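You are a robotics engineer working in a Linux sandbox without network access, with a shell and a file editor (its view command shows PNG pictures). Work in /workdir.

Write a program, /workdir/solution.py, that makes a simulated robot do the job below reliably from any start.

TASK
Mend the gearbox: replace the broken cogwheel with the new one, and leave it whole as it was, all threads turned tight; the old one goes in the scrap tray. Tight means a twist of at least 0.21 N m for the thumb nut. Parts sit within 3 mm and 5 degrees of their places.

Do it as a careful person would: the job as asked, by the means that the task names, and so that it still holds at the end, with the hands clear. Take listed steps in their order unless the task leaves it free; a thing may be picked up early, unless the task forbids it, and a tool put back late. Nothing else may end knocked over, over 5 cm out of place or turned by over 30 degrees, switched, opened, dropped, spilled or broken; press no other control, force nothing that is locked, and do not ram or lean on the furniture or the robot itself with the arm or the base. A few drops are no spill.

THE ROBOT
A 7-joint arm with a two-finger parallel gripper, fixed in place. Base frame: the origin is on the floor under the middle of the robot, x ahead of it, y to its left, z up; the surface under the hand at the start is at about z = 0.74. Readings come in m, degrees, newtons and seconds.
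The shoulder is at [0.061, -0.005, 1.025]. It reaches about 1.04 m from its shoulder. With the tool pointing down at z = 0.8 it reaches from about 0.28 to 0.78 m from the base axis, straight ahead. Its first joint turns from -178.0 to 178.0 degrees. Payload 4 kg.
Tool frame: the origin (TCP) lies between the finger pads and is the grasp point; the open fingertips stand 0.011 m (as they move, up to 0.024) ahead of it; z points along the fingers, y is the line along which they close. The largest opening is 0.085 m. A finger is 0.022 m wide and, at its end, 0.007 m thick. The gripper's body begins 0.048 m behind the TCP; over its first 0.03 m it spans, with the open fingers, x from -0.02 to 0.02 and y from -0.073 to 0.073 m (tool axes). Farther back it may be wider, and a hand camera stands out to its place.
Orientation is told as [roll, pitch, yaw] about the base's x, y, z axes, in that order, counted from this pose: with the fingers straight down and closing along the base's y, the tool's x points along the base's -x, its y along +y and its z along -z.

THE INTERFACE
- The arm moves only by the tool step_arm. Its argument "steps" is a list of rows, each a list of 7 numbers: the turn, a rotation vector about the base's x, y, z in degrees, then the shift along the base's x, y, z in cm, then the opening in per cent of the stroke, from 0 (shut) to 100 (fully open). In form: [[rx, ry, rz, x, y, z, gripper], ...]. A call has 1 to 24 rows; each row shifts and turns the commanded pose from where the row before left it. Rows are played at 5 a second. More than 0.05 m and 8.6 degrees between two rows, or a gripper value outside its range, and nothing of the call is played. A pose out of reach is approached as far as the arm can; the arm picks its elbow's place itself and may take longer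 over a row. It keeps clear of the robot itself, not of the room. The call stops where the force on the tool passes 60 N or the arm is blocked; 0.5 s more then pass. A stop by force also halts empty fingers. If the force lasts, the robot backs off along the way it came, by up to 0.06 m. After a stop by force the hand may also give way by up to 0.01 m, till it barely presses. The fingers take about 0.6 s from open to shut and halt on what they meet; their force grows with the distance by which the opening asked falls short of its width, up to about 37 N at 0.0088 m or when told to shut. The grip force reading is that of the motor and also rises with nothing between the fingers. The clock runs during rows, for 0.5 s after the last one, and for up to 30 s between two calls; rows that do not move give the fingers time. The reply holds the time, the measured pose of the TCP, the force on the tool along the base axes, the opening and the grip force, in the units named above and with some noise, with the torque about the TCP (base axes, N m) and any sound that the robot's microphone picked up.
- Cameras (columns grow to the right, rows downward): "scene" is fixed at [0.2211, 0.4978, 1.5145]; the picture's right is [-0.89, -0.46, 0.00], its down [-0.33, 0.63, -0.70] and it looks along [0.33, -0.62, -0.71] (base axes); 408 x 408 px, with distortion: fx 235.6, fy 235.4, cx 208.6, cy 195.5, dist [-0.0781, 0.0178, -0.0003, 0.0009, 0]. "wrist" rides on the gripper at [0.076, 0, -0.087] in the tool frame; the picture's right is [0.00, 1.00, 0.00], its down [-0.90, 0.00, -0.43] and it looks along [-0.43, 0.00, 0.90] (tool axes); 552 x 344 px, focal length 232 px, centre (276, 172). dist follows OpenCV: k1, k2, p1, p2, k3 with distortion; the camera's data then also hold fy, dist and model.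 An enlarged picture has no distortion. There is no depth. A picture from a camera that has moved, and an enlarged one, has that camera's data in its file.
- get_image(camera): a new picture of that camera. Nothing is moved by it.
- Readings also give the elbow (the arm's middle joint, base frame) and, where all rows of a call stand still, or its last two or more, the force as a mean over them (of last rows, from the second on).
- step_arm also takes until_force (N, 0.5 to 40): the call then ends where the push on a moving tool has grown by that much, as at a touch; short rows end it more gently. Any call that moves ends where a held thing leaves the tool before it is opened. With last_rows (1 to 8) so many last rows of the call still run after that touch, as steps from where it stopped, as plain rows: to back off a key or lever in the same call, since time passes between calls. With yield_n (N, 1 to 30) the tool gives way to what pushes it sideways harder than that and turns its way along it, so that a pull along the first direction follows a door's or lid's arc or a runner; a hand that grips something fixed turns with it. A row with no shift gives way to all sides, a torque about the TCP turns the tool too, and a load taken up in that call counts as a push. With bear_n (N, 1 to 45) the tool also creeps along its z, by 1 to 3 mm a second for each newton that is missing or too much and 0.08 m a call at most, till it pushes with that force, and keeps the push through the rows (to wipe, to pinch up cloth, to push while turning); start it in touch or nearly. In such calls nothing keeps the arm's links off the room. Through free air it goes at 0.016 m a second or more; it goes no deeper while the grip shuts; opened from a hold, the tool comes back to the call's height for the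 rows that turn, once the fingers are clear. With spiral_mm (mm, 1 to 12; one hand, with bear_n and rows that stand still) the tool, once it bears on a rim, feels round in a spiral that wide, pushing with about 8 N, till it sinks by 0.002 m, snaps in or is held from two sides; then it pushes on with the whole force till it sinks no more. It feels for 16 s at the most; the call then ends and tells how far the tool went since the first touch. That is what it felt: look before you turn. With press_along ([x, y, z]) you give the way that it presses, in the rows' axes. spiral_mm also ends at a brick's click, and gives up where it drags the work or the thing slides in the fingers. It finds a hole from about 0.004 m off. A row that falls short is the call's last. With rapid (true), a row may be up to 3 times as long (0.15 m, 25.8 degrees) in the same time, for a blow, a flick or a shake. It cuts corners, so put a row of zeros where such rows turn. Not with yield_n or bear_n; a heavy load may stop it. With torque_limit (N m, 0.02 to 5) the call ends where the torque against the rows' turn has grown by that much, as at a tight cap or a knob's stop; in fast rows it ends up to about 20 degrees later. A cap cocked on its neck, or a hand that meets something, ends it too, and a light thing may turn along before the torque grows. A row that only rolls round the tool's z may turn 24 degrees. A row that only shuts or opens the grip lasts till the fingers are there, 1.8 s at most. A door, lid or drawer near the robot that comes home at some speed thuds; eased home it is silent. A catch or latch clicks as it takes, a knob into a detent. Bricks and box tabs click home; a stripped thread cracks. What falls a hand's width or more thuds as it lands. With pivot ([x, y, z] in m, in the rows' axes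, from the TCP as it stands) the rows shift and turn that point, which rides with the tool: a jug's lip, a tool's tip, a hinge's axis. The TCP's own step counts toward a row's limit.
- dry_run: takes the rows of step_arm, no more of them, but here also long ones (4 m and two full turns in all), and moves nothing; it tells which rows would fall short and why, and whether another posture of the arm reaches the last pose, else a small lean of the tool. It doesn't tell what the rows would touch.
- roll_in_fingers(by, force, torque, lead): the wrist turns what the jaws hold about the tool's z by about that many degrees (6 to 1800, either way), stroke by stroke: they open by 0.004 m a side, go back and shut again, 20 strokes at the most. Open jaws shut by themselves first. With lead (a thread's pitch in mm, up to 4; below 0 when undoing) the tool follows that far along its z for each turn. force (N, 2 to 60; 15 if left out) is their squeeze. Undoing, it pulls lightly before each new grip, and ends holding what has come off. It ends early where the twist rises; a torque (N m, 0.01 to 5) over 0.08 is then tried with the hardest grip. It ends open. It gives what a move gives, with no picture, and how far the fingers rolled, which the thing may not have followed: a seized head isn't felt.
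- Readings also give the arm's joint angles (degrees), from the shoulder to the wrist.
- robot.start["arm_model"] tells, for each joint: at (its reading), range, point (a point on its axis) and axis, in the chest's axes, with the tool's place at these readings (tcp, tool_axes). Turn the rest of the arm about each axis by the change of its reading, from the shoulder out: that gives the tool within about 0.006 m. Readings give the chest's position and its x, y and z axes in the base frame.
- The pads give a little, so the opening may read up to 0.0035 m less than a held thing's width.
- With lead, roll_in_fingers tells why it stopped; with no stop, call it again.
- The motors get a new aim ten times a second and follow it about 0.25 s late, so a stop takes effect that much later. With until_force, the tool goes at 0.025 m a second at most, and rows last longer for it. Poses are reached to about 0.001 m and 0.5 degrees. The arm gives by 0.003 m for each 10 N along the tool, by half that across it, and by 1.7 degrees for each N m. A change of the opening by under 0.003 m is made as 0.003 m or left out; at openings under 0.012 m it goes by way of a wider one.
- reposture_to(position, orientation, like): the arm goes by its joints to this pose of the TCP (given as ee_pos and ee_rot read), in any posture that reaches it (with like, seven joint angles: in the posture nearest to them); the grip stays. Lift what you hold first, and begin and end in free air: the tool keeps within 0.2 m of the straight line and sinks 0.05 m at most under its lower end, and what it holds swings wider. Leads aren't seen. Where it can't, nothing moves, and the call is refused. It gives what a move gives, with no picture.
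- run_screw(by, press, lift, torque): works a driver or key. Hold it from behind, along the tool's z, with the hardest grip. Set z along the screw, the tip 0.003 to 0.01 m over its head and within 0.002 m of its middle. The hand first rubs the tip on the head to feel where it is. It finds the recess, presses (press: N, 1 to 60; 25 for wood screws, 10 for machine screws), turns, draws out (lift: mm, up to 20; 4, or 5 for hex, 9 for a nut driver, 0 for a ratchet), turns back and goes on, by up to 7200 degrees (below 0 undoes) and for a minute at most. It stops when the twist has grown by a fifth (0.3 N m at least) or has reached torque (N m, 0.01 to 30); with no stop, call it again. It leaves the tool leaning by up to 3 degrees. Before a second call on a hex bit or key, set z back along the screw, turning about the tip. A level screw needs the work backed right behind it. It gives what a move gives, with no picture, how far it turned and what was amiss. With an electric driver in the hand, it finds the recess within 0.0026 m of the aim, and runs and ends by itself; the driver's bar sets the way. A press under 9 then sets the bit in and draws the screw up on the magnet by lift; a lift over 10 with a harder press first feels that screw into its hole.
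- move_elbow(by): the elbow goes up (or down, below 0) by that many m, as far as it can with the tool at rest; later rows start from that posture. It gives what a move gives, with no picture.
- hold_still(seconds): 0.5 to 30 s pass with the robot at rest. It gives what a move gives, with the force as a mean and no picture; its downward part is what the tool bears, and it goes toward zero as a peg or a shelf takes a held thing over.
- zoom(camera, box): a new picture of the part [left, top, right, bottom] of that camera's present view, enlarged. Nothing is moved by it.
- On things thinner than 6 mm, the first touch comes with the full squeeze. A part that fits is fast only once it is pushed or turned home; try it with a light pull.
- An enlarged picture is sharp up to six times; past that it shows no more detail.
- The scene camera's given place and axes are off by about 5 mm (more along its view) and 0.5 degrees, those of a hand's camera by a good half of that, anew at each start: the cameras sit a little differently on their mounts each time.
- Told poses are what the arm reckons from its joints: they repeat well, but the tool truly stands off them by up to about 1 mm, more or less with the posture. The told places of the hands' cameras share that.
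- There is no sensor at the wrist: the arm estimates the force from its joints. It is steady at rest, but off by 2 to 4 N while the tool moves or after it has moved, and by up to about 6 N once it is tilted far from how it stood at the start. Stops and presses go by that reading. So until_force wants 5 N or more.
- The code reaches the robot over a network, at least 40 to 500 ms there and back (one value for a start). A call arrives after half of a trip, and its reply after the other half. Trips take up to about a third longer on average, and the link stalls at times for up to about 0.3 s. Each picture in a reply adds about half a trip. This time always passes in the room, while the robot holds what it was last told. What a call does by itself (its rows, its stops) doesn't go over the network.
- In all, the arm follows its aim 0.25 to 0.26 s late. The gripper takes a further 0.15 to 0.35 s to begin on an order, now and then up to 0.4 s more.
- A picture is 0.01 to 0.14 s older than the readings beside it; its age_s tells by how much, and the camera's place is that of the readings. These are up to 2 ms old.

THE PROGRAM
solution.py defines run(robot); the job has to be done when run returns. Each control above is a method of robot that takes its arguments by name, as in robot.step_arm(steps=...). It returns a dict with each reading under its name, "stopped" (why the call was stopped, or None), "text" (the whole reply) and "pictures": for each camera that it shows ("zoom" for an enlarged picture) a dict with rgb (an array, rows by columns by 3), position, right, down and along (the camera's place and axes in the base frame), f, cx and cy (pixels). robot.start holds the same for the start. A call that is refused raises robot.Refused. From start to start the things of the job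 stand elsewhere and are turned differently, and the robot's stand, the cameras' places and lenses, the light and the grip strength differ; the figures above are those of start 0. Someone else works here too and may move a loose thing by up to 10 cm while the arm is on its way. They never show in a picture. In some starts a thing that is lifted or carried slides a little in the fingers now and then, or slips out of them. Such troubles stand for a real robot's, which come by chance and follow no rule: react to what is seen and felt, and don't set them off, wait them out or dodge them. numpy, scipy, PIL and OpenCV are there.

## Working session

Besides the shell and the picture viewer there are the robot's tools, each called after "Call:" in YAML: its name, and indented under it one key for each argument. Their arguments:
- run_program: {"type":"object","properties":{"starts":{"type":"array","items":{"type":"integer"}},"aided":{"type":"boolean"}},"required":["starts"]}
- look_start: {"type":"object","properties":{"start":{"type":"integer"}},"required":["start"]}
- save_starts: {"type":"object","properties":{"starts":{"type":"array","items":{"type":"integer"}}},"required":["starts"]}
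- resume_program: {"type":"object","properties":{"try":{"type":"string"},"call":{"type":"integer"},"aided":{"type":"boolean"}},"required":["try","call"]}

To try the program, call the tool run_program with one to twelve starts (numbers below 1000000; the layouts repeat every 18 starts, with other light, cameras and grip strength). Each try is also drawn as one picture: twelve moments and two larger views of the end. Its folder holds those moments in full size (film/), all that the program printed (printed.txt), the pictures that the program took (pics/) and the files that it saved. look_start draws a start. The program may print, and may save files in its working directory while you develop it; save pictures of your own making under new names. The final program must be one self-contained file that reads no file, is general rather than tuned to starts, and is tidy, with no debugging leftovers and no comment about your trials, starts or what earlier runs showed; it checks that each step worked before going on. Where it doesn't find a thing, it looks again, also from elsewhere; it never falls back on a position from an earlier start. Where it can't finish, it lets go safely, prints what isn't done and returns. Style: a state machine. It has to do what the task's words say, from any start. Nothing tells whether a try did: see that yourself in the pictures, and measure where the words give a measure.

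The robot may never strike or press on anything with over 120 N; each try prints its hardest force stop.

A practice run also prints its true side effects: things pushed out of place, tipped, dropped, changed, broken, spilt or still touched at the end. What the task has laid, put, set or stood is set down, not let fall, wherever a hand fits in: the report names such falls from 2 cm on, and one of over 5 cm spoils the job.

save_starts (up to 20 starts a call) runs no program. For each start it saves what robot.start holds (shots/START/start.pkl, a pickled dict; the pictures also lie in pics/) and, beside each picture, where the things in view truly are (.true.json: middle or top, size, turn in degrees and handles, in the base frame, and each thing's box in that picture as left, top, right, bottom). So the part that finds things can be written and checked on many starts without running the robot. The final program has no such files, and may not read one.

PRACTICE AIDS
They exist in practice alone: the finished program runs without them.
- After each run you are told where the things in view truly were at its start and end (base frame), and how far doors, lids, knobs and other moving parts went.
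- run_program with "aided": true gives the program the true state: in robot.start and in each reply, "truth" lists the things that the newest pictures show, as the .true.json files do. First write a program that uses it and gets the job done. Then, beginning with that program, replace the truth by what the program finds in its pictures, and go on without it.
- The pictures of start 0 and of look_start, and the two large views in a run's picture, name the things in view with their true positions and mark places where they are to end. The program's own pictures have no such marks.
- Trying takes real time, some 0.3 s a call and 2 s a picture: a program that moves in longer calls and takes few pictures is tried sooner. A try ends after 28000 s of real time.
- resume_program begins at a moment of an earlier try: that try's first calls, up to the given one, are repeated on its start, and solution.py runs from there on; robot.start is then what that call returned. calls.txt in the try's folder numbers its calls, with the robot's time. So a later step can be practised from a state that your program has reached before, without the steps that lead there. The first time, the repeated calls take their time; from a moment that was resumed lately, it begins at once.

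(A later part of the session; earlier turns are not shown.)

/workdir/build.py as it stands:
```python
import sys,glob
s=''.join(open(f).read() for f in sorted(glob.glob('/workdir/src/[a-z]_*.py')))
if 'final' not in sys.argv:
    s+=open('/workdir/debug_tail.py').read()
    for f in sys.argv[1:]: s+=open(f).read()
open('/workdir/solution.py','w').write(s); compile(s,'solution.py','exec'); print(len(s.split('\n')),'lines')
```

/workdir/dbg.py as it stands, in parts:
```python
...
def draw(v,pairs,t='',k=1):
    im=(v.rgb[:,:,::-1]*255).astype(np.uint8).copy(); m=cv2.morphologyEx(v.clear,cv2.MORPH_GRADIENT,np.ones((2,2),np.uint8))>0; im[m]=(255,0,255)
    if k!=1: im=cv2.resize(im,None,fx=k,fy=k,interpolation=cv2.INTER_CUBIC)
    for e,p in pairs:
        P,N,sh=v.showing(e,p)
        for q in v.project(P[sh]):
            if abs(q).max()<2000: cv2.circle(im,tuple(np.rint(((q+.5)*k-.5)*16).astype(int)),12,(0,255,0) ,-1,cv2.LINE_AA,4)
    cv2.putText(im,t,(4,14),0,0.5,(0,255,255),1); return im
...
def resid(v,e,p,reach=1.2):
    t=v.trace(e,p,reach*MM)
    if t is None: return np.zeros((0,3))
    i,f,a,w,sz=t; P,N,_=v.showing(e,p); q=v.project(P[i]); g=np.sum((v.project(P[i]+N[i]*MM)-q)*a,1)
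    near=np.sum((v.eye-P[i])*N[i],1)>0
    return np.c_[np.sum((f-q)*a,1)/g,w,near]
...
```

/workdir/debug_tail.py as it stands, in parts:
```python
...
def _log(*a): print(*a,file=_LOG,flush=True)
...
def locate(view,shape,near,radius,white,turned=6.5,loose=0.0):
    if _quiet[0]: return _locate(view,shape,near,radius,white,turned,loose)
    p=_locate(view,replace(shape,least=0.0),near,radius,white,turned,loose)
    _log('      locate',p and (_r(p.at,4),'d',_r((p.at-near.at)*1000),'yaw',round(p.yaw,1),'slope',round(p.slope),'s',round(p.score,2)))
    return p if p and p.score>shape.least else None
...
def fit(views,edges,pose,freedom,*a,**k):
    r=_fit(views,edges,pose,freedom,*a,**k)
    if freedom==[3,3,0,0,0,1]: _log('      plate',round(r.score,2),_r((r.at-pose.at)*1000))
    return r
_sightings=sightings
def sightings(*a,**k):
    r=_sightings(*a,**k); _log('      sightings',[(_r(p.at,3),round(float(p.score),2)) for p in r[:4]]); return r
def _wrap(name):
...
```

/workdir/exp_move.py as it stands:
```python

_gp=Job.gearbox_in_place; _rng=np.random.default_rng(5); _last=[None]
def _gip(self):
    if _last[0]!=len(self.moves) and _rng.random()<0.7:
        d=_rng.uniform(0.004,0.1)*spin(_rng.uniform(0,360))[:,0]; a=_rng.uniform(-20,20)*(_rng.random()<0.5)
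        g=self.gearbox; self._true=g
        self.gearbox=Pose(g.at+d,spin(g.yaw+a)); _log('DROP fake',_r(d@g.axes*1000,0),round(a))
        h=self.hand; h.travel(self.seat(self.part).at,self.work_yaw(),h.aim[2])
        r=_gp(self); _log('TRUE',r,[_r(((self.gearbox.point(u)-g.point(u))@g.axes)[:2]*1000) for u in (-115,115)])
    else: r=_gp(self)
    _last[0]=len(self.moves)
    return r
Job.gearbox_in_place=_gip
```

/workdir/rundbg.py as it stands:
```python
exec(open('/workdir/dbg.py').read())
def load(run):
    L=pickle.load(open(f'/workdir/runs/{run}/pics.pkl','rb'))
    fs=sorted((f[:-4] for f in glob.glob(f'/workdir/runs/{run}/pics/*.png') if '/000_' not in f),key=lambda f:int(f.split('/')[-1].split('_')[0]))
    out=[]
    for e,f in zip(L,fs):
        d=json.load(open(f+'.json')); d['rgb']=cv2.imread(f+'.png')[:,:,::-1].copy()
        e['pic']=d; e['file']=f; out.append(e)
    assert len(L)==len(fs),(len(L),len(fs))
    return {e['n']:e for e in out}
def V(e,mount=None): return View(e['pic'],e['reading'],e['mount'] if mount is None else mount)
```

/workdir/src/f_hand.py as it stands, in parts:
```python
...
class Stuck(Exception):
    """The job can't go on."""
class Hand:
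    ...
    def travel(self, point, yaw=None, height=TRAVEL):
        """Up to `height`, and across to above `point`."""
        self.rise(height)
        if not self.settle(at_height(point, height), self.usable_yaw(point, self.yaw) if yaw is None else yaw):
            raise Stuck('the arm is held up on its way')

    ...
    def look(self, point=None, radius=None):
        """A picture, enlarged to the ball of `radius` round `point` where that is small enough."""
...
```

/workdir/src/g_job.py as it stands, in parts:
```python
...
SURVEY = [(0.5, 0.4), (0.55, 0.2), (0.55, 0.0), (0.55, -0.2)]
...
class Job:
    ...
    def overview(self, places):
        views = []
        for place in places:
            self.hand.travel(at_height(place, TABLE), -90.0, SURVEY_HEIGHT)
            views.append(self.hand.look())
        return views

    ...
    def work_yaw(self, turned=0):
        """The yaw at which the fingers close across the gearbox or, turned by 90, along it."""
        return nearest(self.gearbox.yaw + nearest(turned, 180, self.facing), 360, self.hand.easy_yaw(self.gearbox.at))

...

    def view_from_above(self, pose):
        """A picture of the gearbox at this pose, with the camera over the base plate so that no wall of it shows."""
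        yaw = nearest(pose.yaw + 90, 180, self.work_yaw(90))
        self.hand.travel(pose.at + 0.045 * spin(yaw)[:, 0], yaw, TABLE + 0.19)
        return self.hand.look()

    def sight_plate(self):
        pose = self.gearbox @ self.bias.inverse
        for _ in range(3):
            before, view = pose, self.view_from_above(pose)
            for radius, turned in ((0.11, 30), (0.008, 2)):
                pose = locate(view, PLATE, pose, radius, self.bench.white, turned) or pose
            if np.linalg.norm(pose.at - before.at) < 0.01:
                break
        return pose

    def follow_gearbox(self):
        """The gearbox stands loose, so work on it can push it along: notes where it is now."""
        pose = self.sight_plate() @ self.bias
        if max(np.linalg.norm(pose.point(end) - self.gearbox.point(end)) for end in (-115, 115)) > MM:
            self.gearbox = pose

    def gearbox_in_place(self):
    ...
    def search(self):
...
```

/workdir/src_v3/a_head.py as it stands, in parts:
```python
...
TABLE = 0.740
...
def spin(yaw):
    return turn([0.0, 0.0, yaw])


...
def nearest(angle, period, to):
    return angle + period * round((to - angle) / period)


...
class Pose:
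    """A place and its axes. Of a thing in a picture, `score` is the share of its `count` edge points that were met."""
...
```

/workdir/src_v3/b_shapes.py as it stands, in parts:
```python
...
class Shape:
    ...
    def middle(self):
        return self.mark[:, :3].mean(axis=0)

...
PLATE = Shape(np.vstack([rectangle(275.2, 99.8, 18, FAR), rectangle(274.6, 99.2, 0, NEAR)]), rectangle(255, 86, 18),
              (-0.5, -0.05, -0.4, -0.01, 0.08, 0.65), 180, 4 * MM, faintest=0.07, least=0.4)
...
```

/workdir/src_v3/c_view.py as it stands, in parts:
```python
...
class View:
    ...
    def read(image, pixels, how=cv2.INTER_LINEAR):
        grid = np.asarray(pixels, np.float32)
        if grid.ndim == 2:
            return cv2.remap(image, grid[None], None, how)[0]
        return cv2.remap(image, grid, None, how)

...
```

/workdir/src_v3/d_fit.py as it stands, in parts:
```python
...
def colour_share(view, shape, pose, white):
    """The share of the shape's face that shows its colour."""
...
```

```bash
cd /workdir; awk '/#493 /{p=1} p{print} /#617 /{exit}' runs/032_start32/log.txt | grep -v -E "^\s+#[0-9]+ [0-9]+ " | cut -c1-170 | head -70; grep -E "#49[45] " runs/032_start32/log.txt | cut -c1-200
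cat > t42.py <<'E'
exec(open('rundbg.py').read())
import re,sys,ast
ims=[]
for run,ns in [('032_start25',range(409,418)),('032_start32',range(165,175))]:
    P=load(run); L=open(f'runs/{run}/log.txt').read().split('\n')
    g=[l for l in L if 'gearbox [' in l][0]; m=re.search(r'gearbox (\[.*?\]) ([-\d.]+)',g); G=Pose(ast.literal_eval(m.group(1)),spin(float(m.group(2))))
    es=[P[n] for n in ns if n in P and P[n]['kind']=='get_image'][:3]; print([e['n'] for e in es])
    ims.append(np.hstack([draw(V(e),[(PLATE.edges,G)],str(e['n']),1) for e in (es*3)[:3]]))
    for e in es: v=V(e); print(fit([v],PLATE.edges,G,[3,3,0,0,0,1]).score,colour_share(v,PLATE,G,e['white']))
cv2.imwrite('v/a.png',np.vstack(ims))
E
python3 t42.py
```

```text
== insert thumb nut 790.1 call 494
== recover thumb nut 791.7 call 495
== search thumb nut 793.1 call 496
    #499 get_image [([0.65, 0.02, 0.753], 124.0, 90), ([0.648, -0.319, 0.747], -180.0, 0)]
      follow [[0.0, 0.3], [0.0, 0.5]] s0.64 
    #501 get_image [([0.65, 0.02, 0.753], 124.0, 90), ([0.648, -0.319, 0.747], -180.0, 0)]
    #503 get_image [([0.65, 0.02, 0.753], 124.0, 90), ([0.648, -0.319, 0.747], -180.0, 0)]
    #506 get_image [([0.65, 0.02, 0.753], 124.0, 90), ([0.648, -0.319, 0.747], -180.0, 0)]
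    #509 get_image [([0.65, 0.02, 0.753], 124.0, 90), ([0.648, -0.319, 0.747], -180.0, 0)]
      fallen []
    #511 get_image [([0.65, 0.02, 0.753], 124.0, 90), ([0.648, -0.319, 0.747], -180.0, 0)]
    #513 get_image [([0.65, 0.02, 0.753], 124.0, 90), ([0.648, -0.319, 0.747], -180.0, 0)]
    #515 get_image [([0.65, 0.02, 0.753], 124.0, 90), ([0.648, -0.319, 0.747], -180.0, 0)]
    #517 get_image [([0.65, 0.02, 0.753], 124.0, 90), ([0.648, -0.319, 0.747], -180.0, 0)]
      fallen []
    #521 get_image [([0.65, 0.02, 0.753], 124.0, 90), ([0.648, -0.319, 0.747], -180.0, 0)]
    #523 get_image [([0.65, 0.02, 0.753], 124.0, 90), ([0.648, -0.319, 0.747], -180.0, 0)]
    #526 get_image [([0.65, 0.02, 0.753], 124.0, 90), ([0.648, -0.319, 0.747], -180.0, 0)]
    #528 get_image [([0.65, 0.02, 0.753], 124.0, 90), ([0.648, -0.319, 0.747], -180.0, 0)]
    #532 get_image [([0.65, 0.02, 0.753], 124.0, 90), ([0.648, -0.319, 0.747], -180.0, 0)]
    #536 get_image [([0.65, 0.02, 0.753], 124.0, 90), ([0.648, -0.319, 0.747], -180.0, 0)]
    #538 get_image [([0.65, 0.02, 0.753], 124.0, 90), ([0.648, -0.319, 0.747], -180.0, 0)]
    #540 get_image [([0.65, 0.02, 0.753], 124.0, 90), ([0.648, -0.319, 0.747], -180.0, 0)]
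    #544 get_image [([0.65, 0.02, 0.753], 124.0, 90), ([0.648, -0.319, 0.747], -180.0, 0)]
      sightings [([0.648, -0.319, 0.74], 0.49), ([0.616, -0.156, 0.74], 0.33), ([0.616, -0.17, 0.74], 0.3), ([0.611, -0.163, 0.74], 0.27)]
    #547 get_image [([0.65, 0.02, 0.753], 124.0, 90), ([0.648, -0.319, 0.747], -180.0, 0)]
    #549 get_image [([0.65, 0.02, 0.753], 124.0, 90), ([0.648, -0.319, 0.747], -180.0, 0)]
    #551 get_image [([0.65, 0.02, 0.753], 124.0, 90), ([0.648, -0.319, 0.747], -180.0, 0)]
    #553 get_image [([0.65, 0.02, 0.753], 124.0, 90), ([0.648, -0.319, 0.747], -180.0, 0)]
      fallen [([0.648, -0.319, 0.747], 0, 0.84, 140), ([0.648, -0.319, 0.747], 0, 0.84, 140), ([0.648, -0.319, 0.747], 0, 0.84, 138)]
    #555 get_image [([0.65, 0.02, 0.753], 124.0, 90), ([0.648, -0.319, 0.747], -180.0, 0)]
    #559 get_image [([0.65, 0.02, 0.753], 124.0, 90), ([0.648, -0.319, 0.747], -180.0, 0)]
    #562 get_image [([0.65, 0.02, 0.753], 124.0, 90), ([0.648, -0.319, 0.747], -180.0, 0)]
    #564 get_image [([0.65, 0.02, 0.753], 124.0, 90), ([0.648, -0.319, 0.747], -180.0, 0)]
      fallen []
    #568 get_image [([0.65, 0.02, 0.753], 124.0, 90), ([0.648, -0.319, 0.747], -180.0, 0)]
    #570 get_image [([0.65, 0.02, 0.753], 124.0, 90), ([0.648, -0.319, 0.747], -180.0, 0)]
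    #573 get_image [([0.65, 0.02, 0.753], 124.0, 90), ([0.648, -0.319, 0.747], -180.0, 0)]
    #576 get_image [([0.65, 0.02, 0.753], 124.0, 90), ([0.648, -0.319, 0.747], -180.0, 0)]
      fallen []
    #578 get_image [([0.65, 0.02, 0.753], 124.0, 90), ([0.648, -0.319, 0.747], -180.0, 0)]
    #580 get_image [([0.65, 0.02, 0.753], 124.0, 90), ([0.648, -0.319, 0.747], -180.0, 0)]
    #583 get_image [([0.65, 0.02, 0.753], 124.0, 90), ([0.648, -0.319, 0.747], -180.0, 0)]
    #586 get_image [([0.65, 0.02, 0.753], 124.0, 90), ([0.648, -0.319, 0.747], -180.0, 0)]
      fallen []
    #588 get_image [([0.65, 0.02, 0.753], 124.0, 90), ([0.648, -0.319, 0.747], -180.0, 0)]
    #590 get_image [([0.65, 0.02, 0.753], 124.0, 90), ([0.648, -0.319, 0.747], -180.0, 0)]
    #592 get_image [([0.65, 0.02, 0.753], 124.0, 90), ([0.648, -0.319, 0.747], -180.0, 0)]
    #594 get_image [([0.65, 0.02, 0.753], 124.0, 90), ([0.648, -0.319, 0.747], -180.0, 0)]
      fallen []
    #596 get_image [([0.65, 0.02, 0.753], 124.0, 90), ([0.648, -0.319, 0.747], -180.0, 0)]
    #599 get_image [([0.65, 0.02, 0.753], 124.0, 90), ([0.648, -0.319, 0.747], -180.0, 0)]
    #601 get_image [([0.65, 0.02, 0.753], 124.0, 90), ([0.648, -0.319, 0.747], -180.0, 0)]
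    #603 get_image [([0.65, 0.02, 0.753], 124.0, 90), ([0.648, -0.319, 0.747], -180.0, 0)]
      fallen [([0.65, 0.019, 0.755], 90, 0.71, 106), ([0.65, 0.02, 0.754], 92, 0.65, 86), ([0.664, -0.095, 0.753], 90, 0.54, 65)]
    #605 zoom [([0.65, 0.02, 0.753], 124.0, 90), ([0.648, -0.319, 0.747], -180.0, 0)]
    #609 zoom [([0.65, 0.02, 0.753], 124.0, 90), ([0.648, -0.319, 0.747], -180.0, 0)]
    #612 zoom [([0.65, 0.02, 0.753], 124.0, 90), ([0.648, -0.319, 0.747], -180.0, 0)]
    #615 zoom [([0.65, 0.02, 0.753], 124.0, 90), ([0.648, -0.319, 0.747], -180.0, 0)]
      fallen [([0.651, 0.02, 0.754], 90, 0.8, 157), ([0.647, 0.017, 0.754], 90, 0.57, 68)]
== approach thumb nut 1087.2 call 615
      choose yaw+32 tilt55 cam+0.8 sw35 room4
== grasp thumb nut 1092.2 call 616
      choose yaw+32 tilt55 cam+0.8 sw35 room4
    #494 4 790.1 [0.5089, 0.0465, 0.8622] e [0.6, 0.2, -0.3] [-0.2, -0.2, -81.4] F [1.0, 1.0, -1.0] w 0.0273 45.5 j [-63.0, 99.0, 51.0] 
    #495 7 791.7 [0.6391, 0.1569, 0.8622] e [-64.9, -55.6, -0.3] [-0.3, -0.2, -81.4] F [3.0, 0.0, -0.0] w 0.0 34.0 j [-57.0, 65.0, 55.0] ['stopped in row 5: the held thing left the tool; the commanded
[411, 415]
0.7018738389015198 0.7857142857142857
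0.7180416584014893 0.7063492063492064
[165, 168, 171]
0.6117660999298096 0.696969696969697
0.5834910273551941 0.7380952380952381
0.5353392958641052 0.7380952380952381
```

View /workdir/v/a.png

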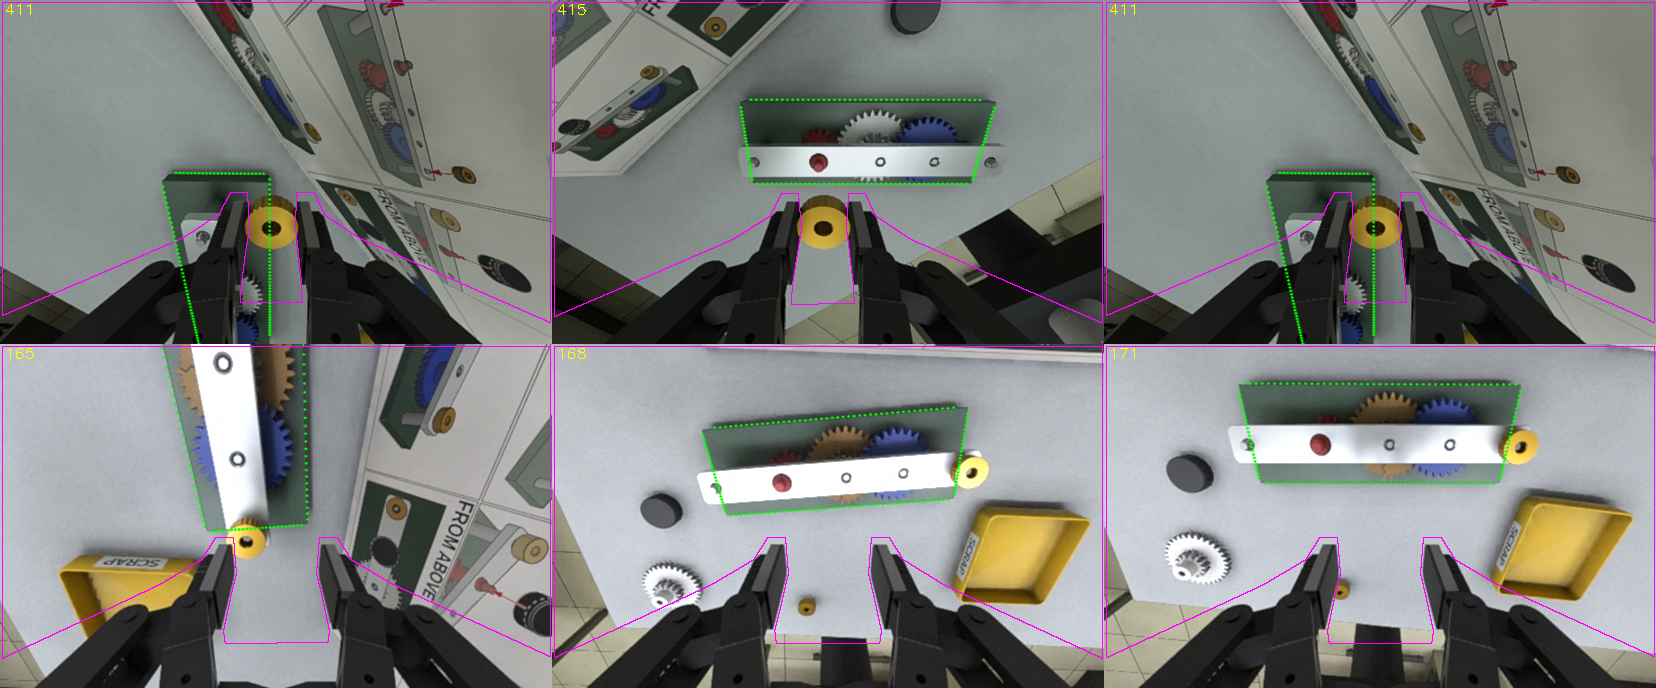

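```bash
cd /workdir; cat > t45.py <<'E'
exec(open('rundbg.py').read())
import re,sys,ast
np.set_printoptions(precision=1,suppress=True,floatmode='fixed')
for run in sys.argv[1:]:
    run=run.replace('runs/','')
    P=load(run); L=open(f'runs/{run}/log.txt').read().split('\n')
    g=[l for l in L if 'gearbox [' in l][0]; m=re.search(r'gearbox (\[.*?\]) ([-\d.]+)',g); G=Pose(ast.literal_eval(m.group(1)),spin(float(m.group(2))))
    for e in P.values():
        if e['kind']!='get_image' or abs(e['reading']['ee_pos'][2]-0.93)>0.003: continue
        v=V(e); q=(v.eye-G.at)@G.axes*1000
        if abs(q[0])>10 or abs(abs(q[1])-31)>15: continue
        f=fit([v],PLATE.edges,G,[5,5,0,0,0,3],reaches=(3,2,1.2,0.8))
        s=''
        for nm,sel in (('near',PLATE.edges[:,4]==np.sign(q[1])),('far',PLATE.edges[:,4]==-np.sign(q[1])),('-u',PLATE.edges[:,3]==-1),('+u',PLATE.edges[:,3]==1)):
            r=resid(v,PLATE.edges[sel],G,2.5); g=r[r[:,1]>0.5]; s+=f' {nm} {len(g)}/{len(r)} {np.percentile(g[:,0],[20,50,80])}'
        print(run,e['n'],'%.2f'%f.score,q[1].round(),s)
E
python3 t45.py runs/031_* runs/032_*
```

```text
031_start147 19 0.83 31.0  near 44/45 [-0.5 -0.2 -0.1] far 45/45 [0.2 0.4 0.6] -u 20/24 [-0.4 -0.0  0.2] +u 19/24 [-0.6 -0.4 -0.2]
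031_start147 117 0.88 31.0  near 43/45 [-0.5 -0.4 -0.2] far 45/45 [0.0 0.8 0.8] -u 16/24 [-0.2 -0.1  0.0] +u 21/24 [-0.6 -0.3  0.1]
031_start147 191 0.77 30.0  near 41/45 [-0.3 -0.1  0.2] far 45/45 [0.2 0.5 0.8] -u 17/24 [-0.2  0.0  0.4] +u 14/24 [-0.8 -0.5 -0.2]
031_start147 423 0.73 31.0  near 41/45 [-0.1 -0.0  0.1] far 45/45 [-0.1  0.4  0.6] -u 18/24 [-0.4 -0.1  0.0] +u 15/24 [-0.4  0.1  0.2]
031_start147 497 0.75 30.0  near 44/45 [-0.5  0.1  1.0] far 45/45 [0.7 0.8 0.9] -u 19/24 [-0.7  0.0  0.2] +u 19/24 [-0.5 -0.4  0.2]
031_start147 540 0.80 30.0  near 45/45 [-0.6 -0.1  0.7] far 45/45 [0.6 0.6 0.7] -u 20/24 [-0.7 -0.1  0.0] +u 18/24 [-0.5 -0.1 -0.0]
031_start165 22 0.75 31.0  near 45/45 [-0.2 -0.1  0.4] far 45/45 [0.0 0.1 0.2] -u 16/24 [-0.6 -0.5 -0.3] +u 22/24 [-0.4  0.4  0.6]
031_start165 121 0.83 31.0  near 45/45 [-0.2  0.1  0.3] far 45/45 [-0.1  0.3  0.6] -u 17/24 [-0.3 -0.1  0.1] +u 22/24 [-0.2  0.2  0.2]
031_start165 194 0.63 31.0  near 45/45 [-0.4  0.0  0.2] far 45/45 [-0.2  0.1  0.8] -u 17/24 [-0.8 -0.6 -0.5] +u 15/24 [0.2 0.4 0.5]
031_start165 318 0.69 31.0  near 44/45 [-0.2  0.0  0.5] far 45/45 [0.0 0.2 0.6] -u 20/24 [-0.6 -0.4 -0.3] +u 21/24 [-0.2  0.0  0.2]
031_start165 465 0.85 31.0  near 45/45 [0.2 0.4 0.6] far 45/45 [-0.5 -0.1  0.2] -u 17/24 [-0.5 -0.4 -0.2] +u 16/24 [-0.2  0.1  0.5]
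031_start165 539 0.83 32.0  near 43/45 [0.3 0.6 0.9] far 45/45 [-0.9 -0.4 -0.1] -u 17/24 [-0.5 -0.1 -0.0] +u 20/24 [-0.3  0.3  0.4]
031_start165 582 0.80 32.0  near 44/45 [0.2 0.5 0.7] far 45/45 [-0.8 -0.2  0.2] -u 18/24 [-0.8 -0.8 -0.5] +u 21/24 [0.3 0.4 1.0]
032_start25 19 0.72 34.0  near 45/45 [-0.2  0.6  0.7] far 45/45 [-0.6 -0.4 -0.2] -u 17/24 [-0.3  0.0  0.4] +u 19/24 [-0.2  0.2  0.8]
032_start25 119 0.70 34.0  near 45/45 [0.2 0.3 0.4] far 45/45 [-0.6 -0.1  0.2] -u 17/24 [0.1 0.2 0.3] +u 17/24 [-0.3  0.2  0.6]
032_start25 129 0.80 34.0  near 45/45 [0.1 0.4 0.8] far 45/45 [-0.5 -0.2  0.2] -u 17/24 [-0.2 -0.1  0.0] +u 19/24 [-0.1  0.5  0.9]
032_start25 203 0.84 33.0  near 45/45 [0.1 0.3 0.6] far 45/45 [-0.4 -0.0  0.3] -u 18/24 [-0.2  0.2  0.3] +u 16/24 [-0.0  0.6  1.0]
032_start25 210 0.80 41.0  near 45/45 [0.3 0.6 0.8] far 45/45 [-0.5 -0.2  0.0] -u 15/24 [-0.2 -0.1  0.1] +u 17/24 [0.2 0.4 0.8]
032_start25 243 0.79 33.0  near 45/45 [0.7 0.7 0.8] far 45/45 [-0.8 -0.4  0.4] -u 21/24 [-0.2 -0.1  0.2] +u 21/24 [0.1 0.5 0.9]
032_start25 275 0.77 34.0  near 45/45 [-0.0  0.3  0.7] far 45/45 [-0.6 -0.2  0.6] -u 21/24 [-0.4 -0.2 -0.2] +u 21/24 [0.3 0.7 1.1]
032_start25 357 0.84 33.0  near 45/45 [-0.8  0.6  0.9] far 44/45 [-0.5 -0.3 -0.0] -u 23/24 [-0.2  0.1  0.3] +u 20/24 [0.3 0.5 0.8]
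032_start25 571 0.72 34.0  near 45/45 [0.2 0.3 0.8] far 45/45 [-0.3 -0.1 -0.0] -u 17/24 [-0.7 -0.6 -0.2] +u 15/24 [0.3 0.7 1.2]
032_start25 643 0.80 34.0  near 45/45 [-0.5  0.1  0.8] far 45/45 [0.1 0.3 0.4] -u 16/24 [-1.4 -1.2 -1.1] +u 17/24 [0.2 1.1 1.3]
032_start25 667 0.84 33.0  near 45/45 [-0.7 -0.1  0.6] far 45/45 [-0.1  0.2  0.4] -u 14/24 [-1.0 -0.8 -0.6] +u 17/24 [0.2 1.0 1.3]
032_start25 728 0.85 34.0  near 45/45 [-0.6 -0.2  0.5] far 45/45 [-0.0  0.3  0.6] -u 13/24 [-1.3 -0.9 -0.8] +u 21/24 [0.7 1.4 1.9]
032_start25 750 0.80 33.0  near 45/45 [-0.9 -0.2  0.6] far 45/45 [0.2 0.4 0.6] -u 17/24 [-1.4 -0.9 -0.8] +u 21/24 [-0.3  1.3  1.6]
032_start25 773 0.69 33.0  near 45/45 [-0.6 -0.1  0.7] far 45/45 [0.2 0.6 0.9] -u 18/24 [-1.3 -1.1 -0.9] +u 20/24 [0.0 1.6 1.7]
032_start32 20 0.68 32.0  near 35/45 [-1.4 -0.6 -0.5] far 45/45 [-0.1  0.0  0.5] -u 18/24 [-0.6 -0.3  0.0] +u 16/24 [-0.5 -0.3  0.3]
032_start32 42 0.59 31.0  near 38/45 [-1.5 -1.4 -0.7] far 45/45 [0.4 0.4 0.4] -u 18/24 [-0.8 -0.6 -0.2] +u 17/24 [-0.8 -0.5  0.1]
032_start32 161 0.70 32.0  near 41/45 [-1.1 -1.1 -1.0] far 45/45 [0.1 0.2 0.2] -u 16/24 [-0.7 -0.6 -0.4] +u 20/24 [-0.5 -0.2  0.6]
032_start32 171 0.64 31.0  near 40/45 [-1.4 -1.1 -0.9] far 45/45 [0.0 0.2 0.2] -u 15/24 [-0.8 -0.7 -0.6] +u 20/24 [-0.4 -0.0  0.6]
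032_start32 249 0.63 32.0  near 42/45 [-1.4 -1.4 -0.8] far 45/45 [0.1 0.2 0.4] -u 16/24 [-0.8 -0.6 -0.4] +u 16/24 [-0.4 -0.3  0.4]
032_start32 255 0.74 40.0  near 43/45 [-1.5 -1.3 -1.0] far 45/45 [0.1 0.4 0.5] -u 15/24 [-0.9 -0.7 -0.4] +u 16/24 [-0.2 -0.1  0.6]
032_start32 288 0.77 32.0  near 44/45 [-0.9 -0.8 -0.6] far 45/45 [-0.0  0.2  0.4] -u 21/24 [-0.5 -0.4 -0.2] +u 20/24 [-0.3 -0.1  0.5]
032_start32 322 0.86 32.0  near 45/45 [-0.9 -0.6 -0.3] far 45/45 [-0.1  0.1  0.4] -u 22/24 [-0.8 -0.5 -0.2] +u 20/24 [-0.3 -0.1  0.4]
032_start32 408 0.72 38.0  near 45/45 [-0.8 -0.7 -0.7] far 40/45 [-0.2  0.6  0.6] -u 21/24 [-0.8 -0.5 -0.2] +u 22/24 [-0.2  0.1  0.8]
032_start32 463 0.68 31.0  near 39/45 [-1.3 -1.0 -0.8] far 45/45 [0.2 0.4 0.7] -u 15/24 [-1.0 -1.0 -0.4] +u 15/24 [-0.5 -0.3  0.2]
032_start32 499 0.64 31.0  near 42/45 [-1.2 -0.9 -0.4] far 45/45 [0.1 0.2 0.3] -u 15/24 [-0.8 -0.6 -0.3] +u 15/24 [-0.6 -0.4  0.5]
032_start32 655 0.60 32.0  near 34/45 [-1.5 -1.1 -1.0] far 45/45 [0.0 0.2 0.7] -u 15/24 [-0.7 -0.5 -0.4] +u 15/24 [-0.5 -0.2  0.5]
032_start32 676 0.70 39.0  near 44/45 [-1.4 -1.1 -0.7] far 45/45 [0.2 0.3 0.6] -u 15/24 [-0.5 -0.3 -0.0] +u 16/24 [-0.5 -0.4  0.2]
032_start32 739 0.67 31.0  near 41/45 [-1.4 -1.3 -0.5] far 45/45 [0.1 0.3 1.2] -u 18/24 [-0.8 -0.6 -0.4] +u 15/24 [-0.4 -0.1  0.5]
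032_start32 766 0.67 31.0  near 39/45 [-1.6 -1.0 -0.8] far 45/45 [0.6 0.7 0.7] -u 18/24 [-0.6 -0.5  0.0] +u 15/24 [-0.9 -0.1  0.2]
032_start32 829 0.68 31.0  near 44/45 [-1.6 -1.1 -0.6] far 45/45 [0.0 0.2 0.5] -u 18/24 [-0.9 -0.7 -0.6] +u 17/24 [-0.4 -0.3  0.5]
032_start32 852 0.57 32.0  near 44/45 [-1.6 -1.0 -0.2] far 45/45 [0.0 0.1 0.2] -u 18/24 [-1.0 -0.9 -0.4] +u 18/24 [-0.3 -0.1  0.8]
032_start32 879 0.54 31.0  near 36/45 [-1.4 -0.9 -0.6] far 45/45 [-0.2  0.1  0.6] -u 18/24 [-1.1 -0.8 -0.4] +u 17/24 [-0.2  0.2  0.6]
```

```bash
cd /workdir; python3 - <<'E'
p='src/g_job.py'; s=open(p).read()
a=s.index('    def view_from_above('); b=s.index('    def follow_gearbox(')
s=s[:a]+'''    def view_from_above(self, pose):
        """A picture of the gearbox from where no wall of its base plate shows, and no edge runs along the pixels."""
        yaw = nearest(pose.yaw + 98, 180, self.work_yaw(90))
        self.hand.travel(pose.at + 0.045 * spin(yaw)[:, 0], yaw, TABLE + 0.19)
        return self.hand.look()

    def sight_plate(self):
        """The pose of the base plate as it looks from over its middle."""
        pose, white = self.gearbox @ self.bias.inverse, self.bench.white
        for _ in range(4):
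            before, view = pose, self.view_from_above(pose)
            fits = [locate(view, PLATE, guess, 0.012, white) for guess in (pose, *sightings([view], PLATE, white)[:2])]
            exact = max(filter(None, fits), key=lambda pose: pose.score, default=None)
            found = exact or next(iter(sightings(self.overview(SURVEY), PLATE, white)), None)
            if found is None:
                break
            pose = Pose(found.at, spin(nearest(found.yaw, 180, before.yaw)), found.score)
            if np.linalg.norm(pose.at - before.at) < 0.01:
                return pose if exact else before
        raise Stuck('the gearbox was not found again')

'''+s[b:]
open(p,'w').write(s)
p='debug_tail.py'; s=open(p).read()
s=s.replace("r=_sightings(*a,**k); _log(","r=_sightings(*a,**k); _quiet[0] or _log(")
open(p,'w').write(s)
E
sed -i 's/default_rng(5)/default_rng(7)/' exp_move.py; python3 build.py exp_move.py; awk 'length>120{print FILENAME": "FNR}' src/*.py
```

```text
1703 lines
```

Call:
run_program:
  starts: [25,32]
  aided: true

```text
start 25: the program ran to its end; ended at 1220 s after 644 calls; force stops 0; side effects: none; picture: runs/033_start25/film.png
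truly, at the start (base frame, m): gearbox base middle [0.582, 0.103, 0.777], turned -130.0 degrees; pinion gear middle [0.616, 0.143, 0.789], turned -130.0 degrees; cogwheel middle [0.622, 0.338, 0.758], turned 66.0 degrees; output gear middle [0.543, 0.056, 0.782], turned -130.0 degrees; bearing bar middle [0.582, 0.103, 0.801], turned -130.0 degrees; thumb nut middle [0.656, 0.191, 0.813], turned -130.0 degrees; thumb nut middle [0.508, 0.015, 0.813], turned -130.0 degrees; hand wheel middle [0.616, 0.143, 0.818], turned -130.0 degrees; broken cogwheel middle [0.577, 0.097, 0.777], turned -130.0 degrees; scrap tray top [0.658, -0.17, 0.744], turned -90.0 degrees
truly, at the end (base frame, m): gearbox base middle [0.582, 0.102, 0.777], turned -130.0 degrees; pinion gear middle [0.615, 0.142, 0.789], turned -131.0 degrees; cogwheel middle [0.577, 0.096, 0.777], turned 73.0 degrees; output gear middle [0.543, 0.056, 0.782], turned -128.0 degrees; bearing bar middle [0.582, 0.102, 0.801], turned -130.0 degrees; thumb nut middle [0.656, 0.19, 0.813], turned 8.0 degrees; thumb nut middle [0.508, 0.014, 0.813], turned -77.0 degrees; hand wheel middle [0.615, 0.142, 0.818], turned -130.0 degrees; broken cogwheel middle [0.659, -0.17, 0.762], turned 164.0 degrees; scrap tray top [0.658, -0.17, 0.744], turned -90.0 degrees; scrap tray middle [0.658, -0.17, 0.755], turned -90.0 degrees; leaflet middle [0.834, 0.156, 0.873], turned -93.0 degrees; yellow plug middle [0.516, -0.33, 0.747], turned -90.0 degrees
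The gearbox is mended.

start 32: the program ran to its end; ended at 1097 s after 641 calls; force stops 0; side effects: none; picture: runs/033_start32/film.png
truly, at the start (base frame, m): gearbox base middle [0.721, 0.099, 0.777], turned -82.0 degrees; pinion gear middle [0.714, 0.151, 0.789], turned -82.0 degrees; cogwheel middle [0.521, 0.327, 0.758], turned -36.0 degrees; output gear middle [0.73, 0.038, 0.782], turned -82.0 degrees; bearing bar middle [0.721, 0.099, 0.801], turned -82.0 degrees; thumb nut middle [0.704, 0.213, 0.813], turned -82.0 degrees; thumb nut middle [0.738, -0.015, 0.813], turned -82.0 degrees; hand wheel middle [0.714, 0.151, 0.818], turned -82.0 degrees; broken cogwheel middle [0.722, 0.091, 0.777], turned -82.0 degrees; scrap tray top [0.611, -0.151, 0.744], turned -179.0 degrees; scrap tray middle [0.611, -0.151, 0.755], turned -179.0 degrees; yellow plug middle [0.565, -0.43, 0.747], turned -90.0 degrees; red plug middle [0.564, -0.48, 0.747], turned -90.0 degrees
truly, at the end (base frame, m): gearbox base middle [0.722, 0.1, 0.777], turned -82.0 degrees; pinion gear middle [0.714, 0.151, 0.789], turned -81.0 degrees; cogwheel middle [0.723, 0.091, 0.777], turned -37.0 degrees; output gear middle [0.731, 0.039, 0.782], turned -78.0 degrees; bearing bar middle [0.722, 0.099, 0.801], turned -82.0 degrees; thumb nut middle [0.705, 0.213, 0.813], turned -60.0 degrees; thumb nut middle [0.739, -0.014, 0.813], turned 170.0 degrees; hand wheel middle [0.714, 0.151, 0.818], turned -81.0 degrees; broken cogwheel middle [0.612, -0.151, 0.762], turned 165.0 degrees; scrap tray top [0.611, -0.151, 0.744], turned -179.0 degrees; scrap tray middle [0.611, -0.151, 0.755], turned -179.0 degrees; leaflet middle [0.928, 0.029, 0.873], turned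 -88.0 degrees
The gearbox is mended.
```

```bash
cd /workdir; python3 brief.py runs/033_* | cut -c1-260; grep -h follow runs/033_*/log.txt | grep -v MOVED; python3 build.py
```

```text
##### runs/033_start25 1202.0 s 633 calls
  approach hand wheel 30.5 #19  DROP fake [59,68,0] -11 plate0.09[-0.7,-0.7,0.0] pF[[-43.2,-100.1],[-47.4,-56.4]]s0.87MOVED TRUE False [[-0.5,0.1],[-0.5,0]]
  approach thumb nut 243.5 #127  DROP fake [45,69,0] -1 plate0.08[-0.8,0.8,0.0] pF[[-43.5,-72.9],[-43.5,-68.1]]s0.81MOVED TRUE False [[0.1,0.1],[0.1,-0.2]]
  approach bearing bar 411.2 #208  DROP fake [10,-27,0] 0 plate0.06[-0.2,-0.1,0.0] pF[[-9.5,26.3],[-9.5,26.7]]s0.85MOVED TRUE False [[0.4,-0.4],[0.4,0]]
  insert new cogwheel 562.9 #308  DROP fake [-88,-46,0] 0 plate0.08[0.1,-0.1,0.0] pF[[87.7,45.6],[87.7,45.8]]s0.82MOVED TRUE False [[-0.1,0],[-0.1,0.2]] HTrue[1.7,0.0,49.6][0.2,0.2]s0.91
  grasp output gear 610.1 #343  sNone
  search output gear 616.5 #347  F[[0.0,0.3],[0.0,0.1]]s0.91 fallen [([0.543,-0.135,0.752],0,0.74,274)] fallen [([0.542,-0.135,0.752],0,0.88,395)]
  insert output gear 707.1 #380  DROP fake [5,-5,0] 0 plate0.1[0.0,0.1,0.0] pF[[-5.4,5.4],[-5.4,5.4]]s0.90MOVED TRUE False [[-0.1,0.1],[-0.1,0.2]] HTrue[-0.1,0.1,36.5][0.6,-0.2]s0.89
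  insert bearing bar 758.0 #415  DROP fake [33,-42,0] -10 plate0.07[0.3,-0.4,0.0] pF[[-38.5,15.1],[-42.0,55.1]]s0.75MOVED TRUE False [[-0.1,0.2],[-0.1,-0.2]] HTrue[0.5,-0.2,25.2][0.3,0.3]s0.91
  insert thumb nut 807.2 #446  DROP fake [-65,-27,0] -5 plate0.0[-0.0,-0.0,0.0] pF[[63.4,22.0],[62.4,42.8]]s0.86MOVED TRUE False [[0.4,-0],[0.4,-0.1]] HTrue[0.7,-0.1,25.3][0.4,0.0]s1.00
  insert hand wheel 1165.5 #605  DROP fake [2,30,0] 0 plate0.2[0.3,0.2,0.0] pF[[-0.5,-29.6],[-0.5,-29.9]]s0.85MOVED TRUE False [[1,0],[1,-0.3]] HTrue[0.7,0.0,23.1][-0.2,-0.1]s0.81
##### runs/033_start32 1083.8 s 631 calls
  calibrate None 17.1 #9  sightings[([0.72,0.103,0.74],0.28)] sightings[([0.726,0.098,0.74],0.25)] s0.59 s0.6 gearbox [0.7212, 0.0987, 0.74] -81.78 0.76 mount [0.6, 0.21, 1.55, 0.12, -0.02, -0.01] bias [-0.6, 0.8, 0.0] 0.0
  approach hand wheel 32.7 #18  DROP fake [90,2,0] -11 plate0.12[-0.2,-0.0,0.0] pF[[-86.3,-40.7],[-90.5,3.1]]s0.65MOVED TRUE False [[-0.3,0],[-0.3,-0]]
  approach thumb nut 219.3 #121  DROP fake [82,13,0] -1 plate0.01[0.0,0.1,0.0] pF[[-81.3,-16.8],[-81.4,-11.6]]s0.65MOVED TRUE False [[0.2,0.2],[0.2,0.2]]
  approach bearing bar 387.1 #207  DROP fake [-13,-25,0] 0 plate0.03[0.3,0.0,0.0] pF[[13.0,25.3],[13.0,25.1]]s0.71MOVED TRUE False [[-0.4,0.2],[-0.4,-0]]
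  insert new cogwheel 516.6 #309  DROP fake [-93,35,0] 0 plate0.11[-0.3,0.8,0.0] pF[[92.8,-35.6],[92.8,-35.1]]s0.71MOVED TRUE False [[0.2,-0.7],[0.2,-0.2]] HTrue[0.8,0.5,49.3][0.5,0.0]s0.88
  grasp output gear 555.5 #342  sNone
  search output gear 560.8 #346  F[[-0.1,0.0],[-0.1,0.2]]s0.87 fallen [([0.475,-0.052,0.752],0,0.73,269)] fallen [([0.475,-0.053,0.752],0,0.84,356)]
  insert output gear 637.3 #378  DROP fake [-0,-7,0] 0 plate0.1[-0.3,-0.3,0.0] pF[[0.1,7.2],[0.1,7.1]]s0.79MOVED TRUE False [[-0.3,-0.2],[-0.3,-0.3]] HTrue[-0.2,0.4,40.4][0.6,0.0]s0.83
  insert bearing bar 678.6 #411  DROP fake [-9,-53,0] -10 plate0.09[-0.5,0.0,0.0] pF[[1.3,34.0],[-2.2,73.8]]s0.67MOVED TRUE False [[0.3,0.8],[0.3,0.3]] HTrue[-0.4,0.5,25.4][0.1,-0.1]s0.87
  insert thumb nut 720.1 #446  DROP fake [-63,31,0] -5 plate0.01[-0.1,-0.4,0.0] pF[[66.4,-35.5],[65.5,-14.4]]s0.75MOVED TRUE False [[0.1,-0.1],[0.1,0.1]] HTrue[-0.0,0.4,25.8][-0.5,-0.3]s0.91
  release thumb nut 1027.9 #584  pF[[-0.5,0.2],[-0.5,1.5]]s0.65MOVED s0.99
  insert hand wheel 1051.7 #602  DROP fake [23,18,0] 0 plate0.06[0.9,0.3,0.0] pF[[-22.9,-17.8],[-22.9,-18.7]]s0.67MOVED TRUE False [[0.3,0.6],[0.3,-0.2]] HTrue[0.6,0.5,23.3][-0.3,-0.2]s0.81
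      follow [[0.3, -0.5], [0.3, -0.1]] s0.86 
      follow [[0.3, -0.4], [0.3, 0.1]] s0.86 
      follow [[0.0, 0.3], [0.0, 0.1]] s0.91 
      follow [[0.4, 0.2], [0.4, -0.0]] s0.85 
      follow [[0.8, -0.0], [0.8, -0.4]] s0.85 
      follow [[-0.4, -0.2], [-0.4, 0.3]] s0.72 
      follow [[-0.3, -0.3], [-0.3, -0.1]] s0.74 
      follow [[-0.1, 0.0], [-0.1, 0.2]] s0.87 
      follow [[-0.4, -0.3], [-0.4, 0.4]] s0.69 
1690 lines
```

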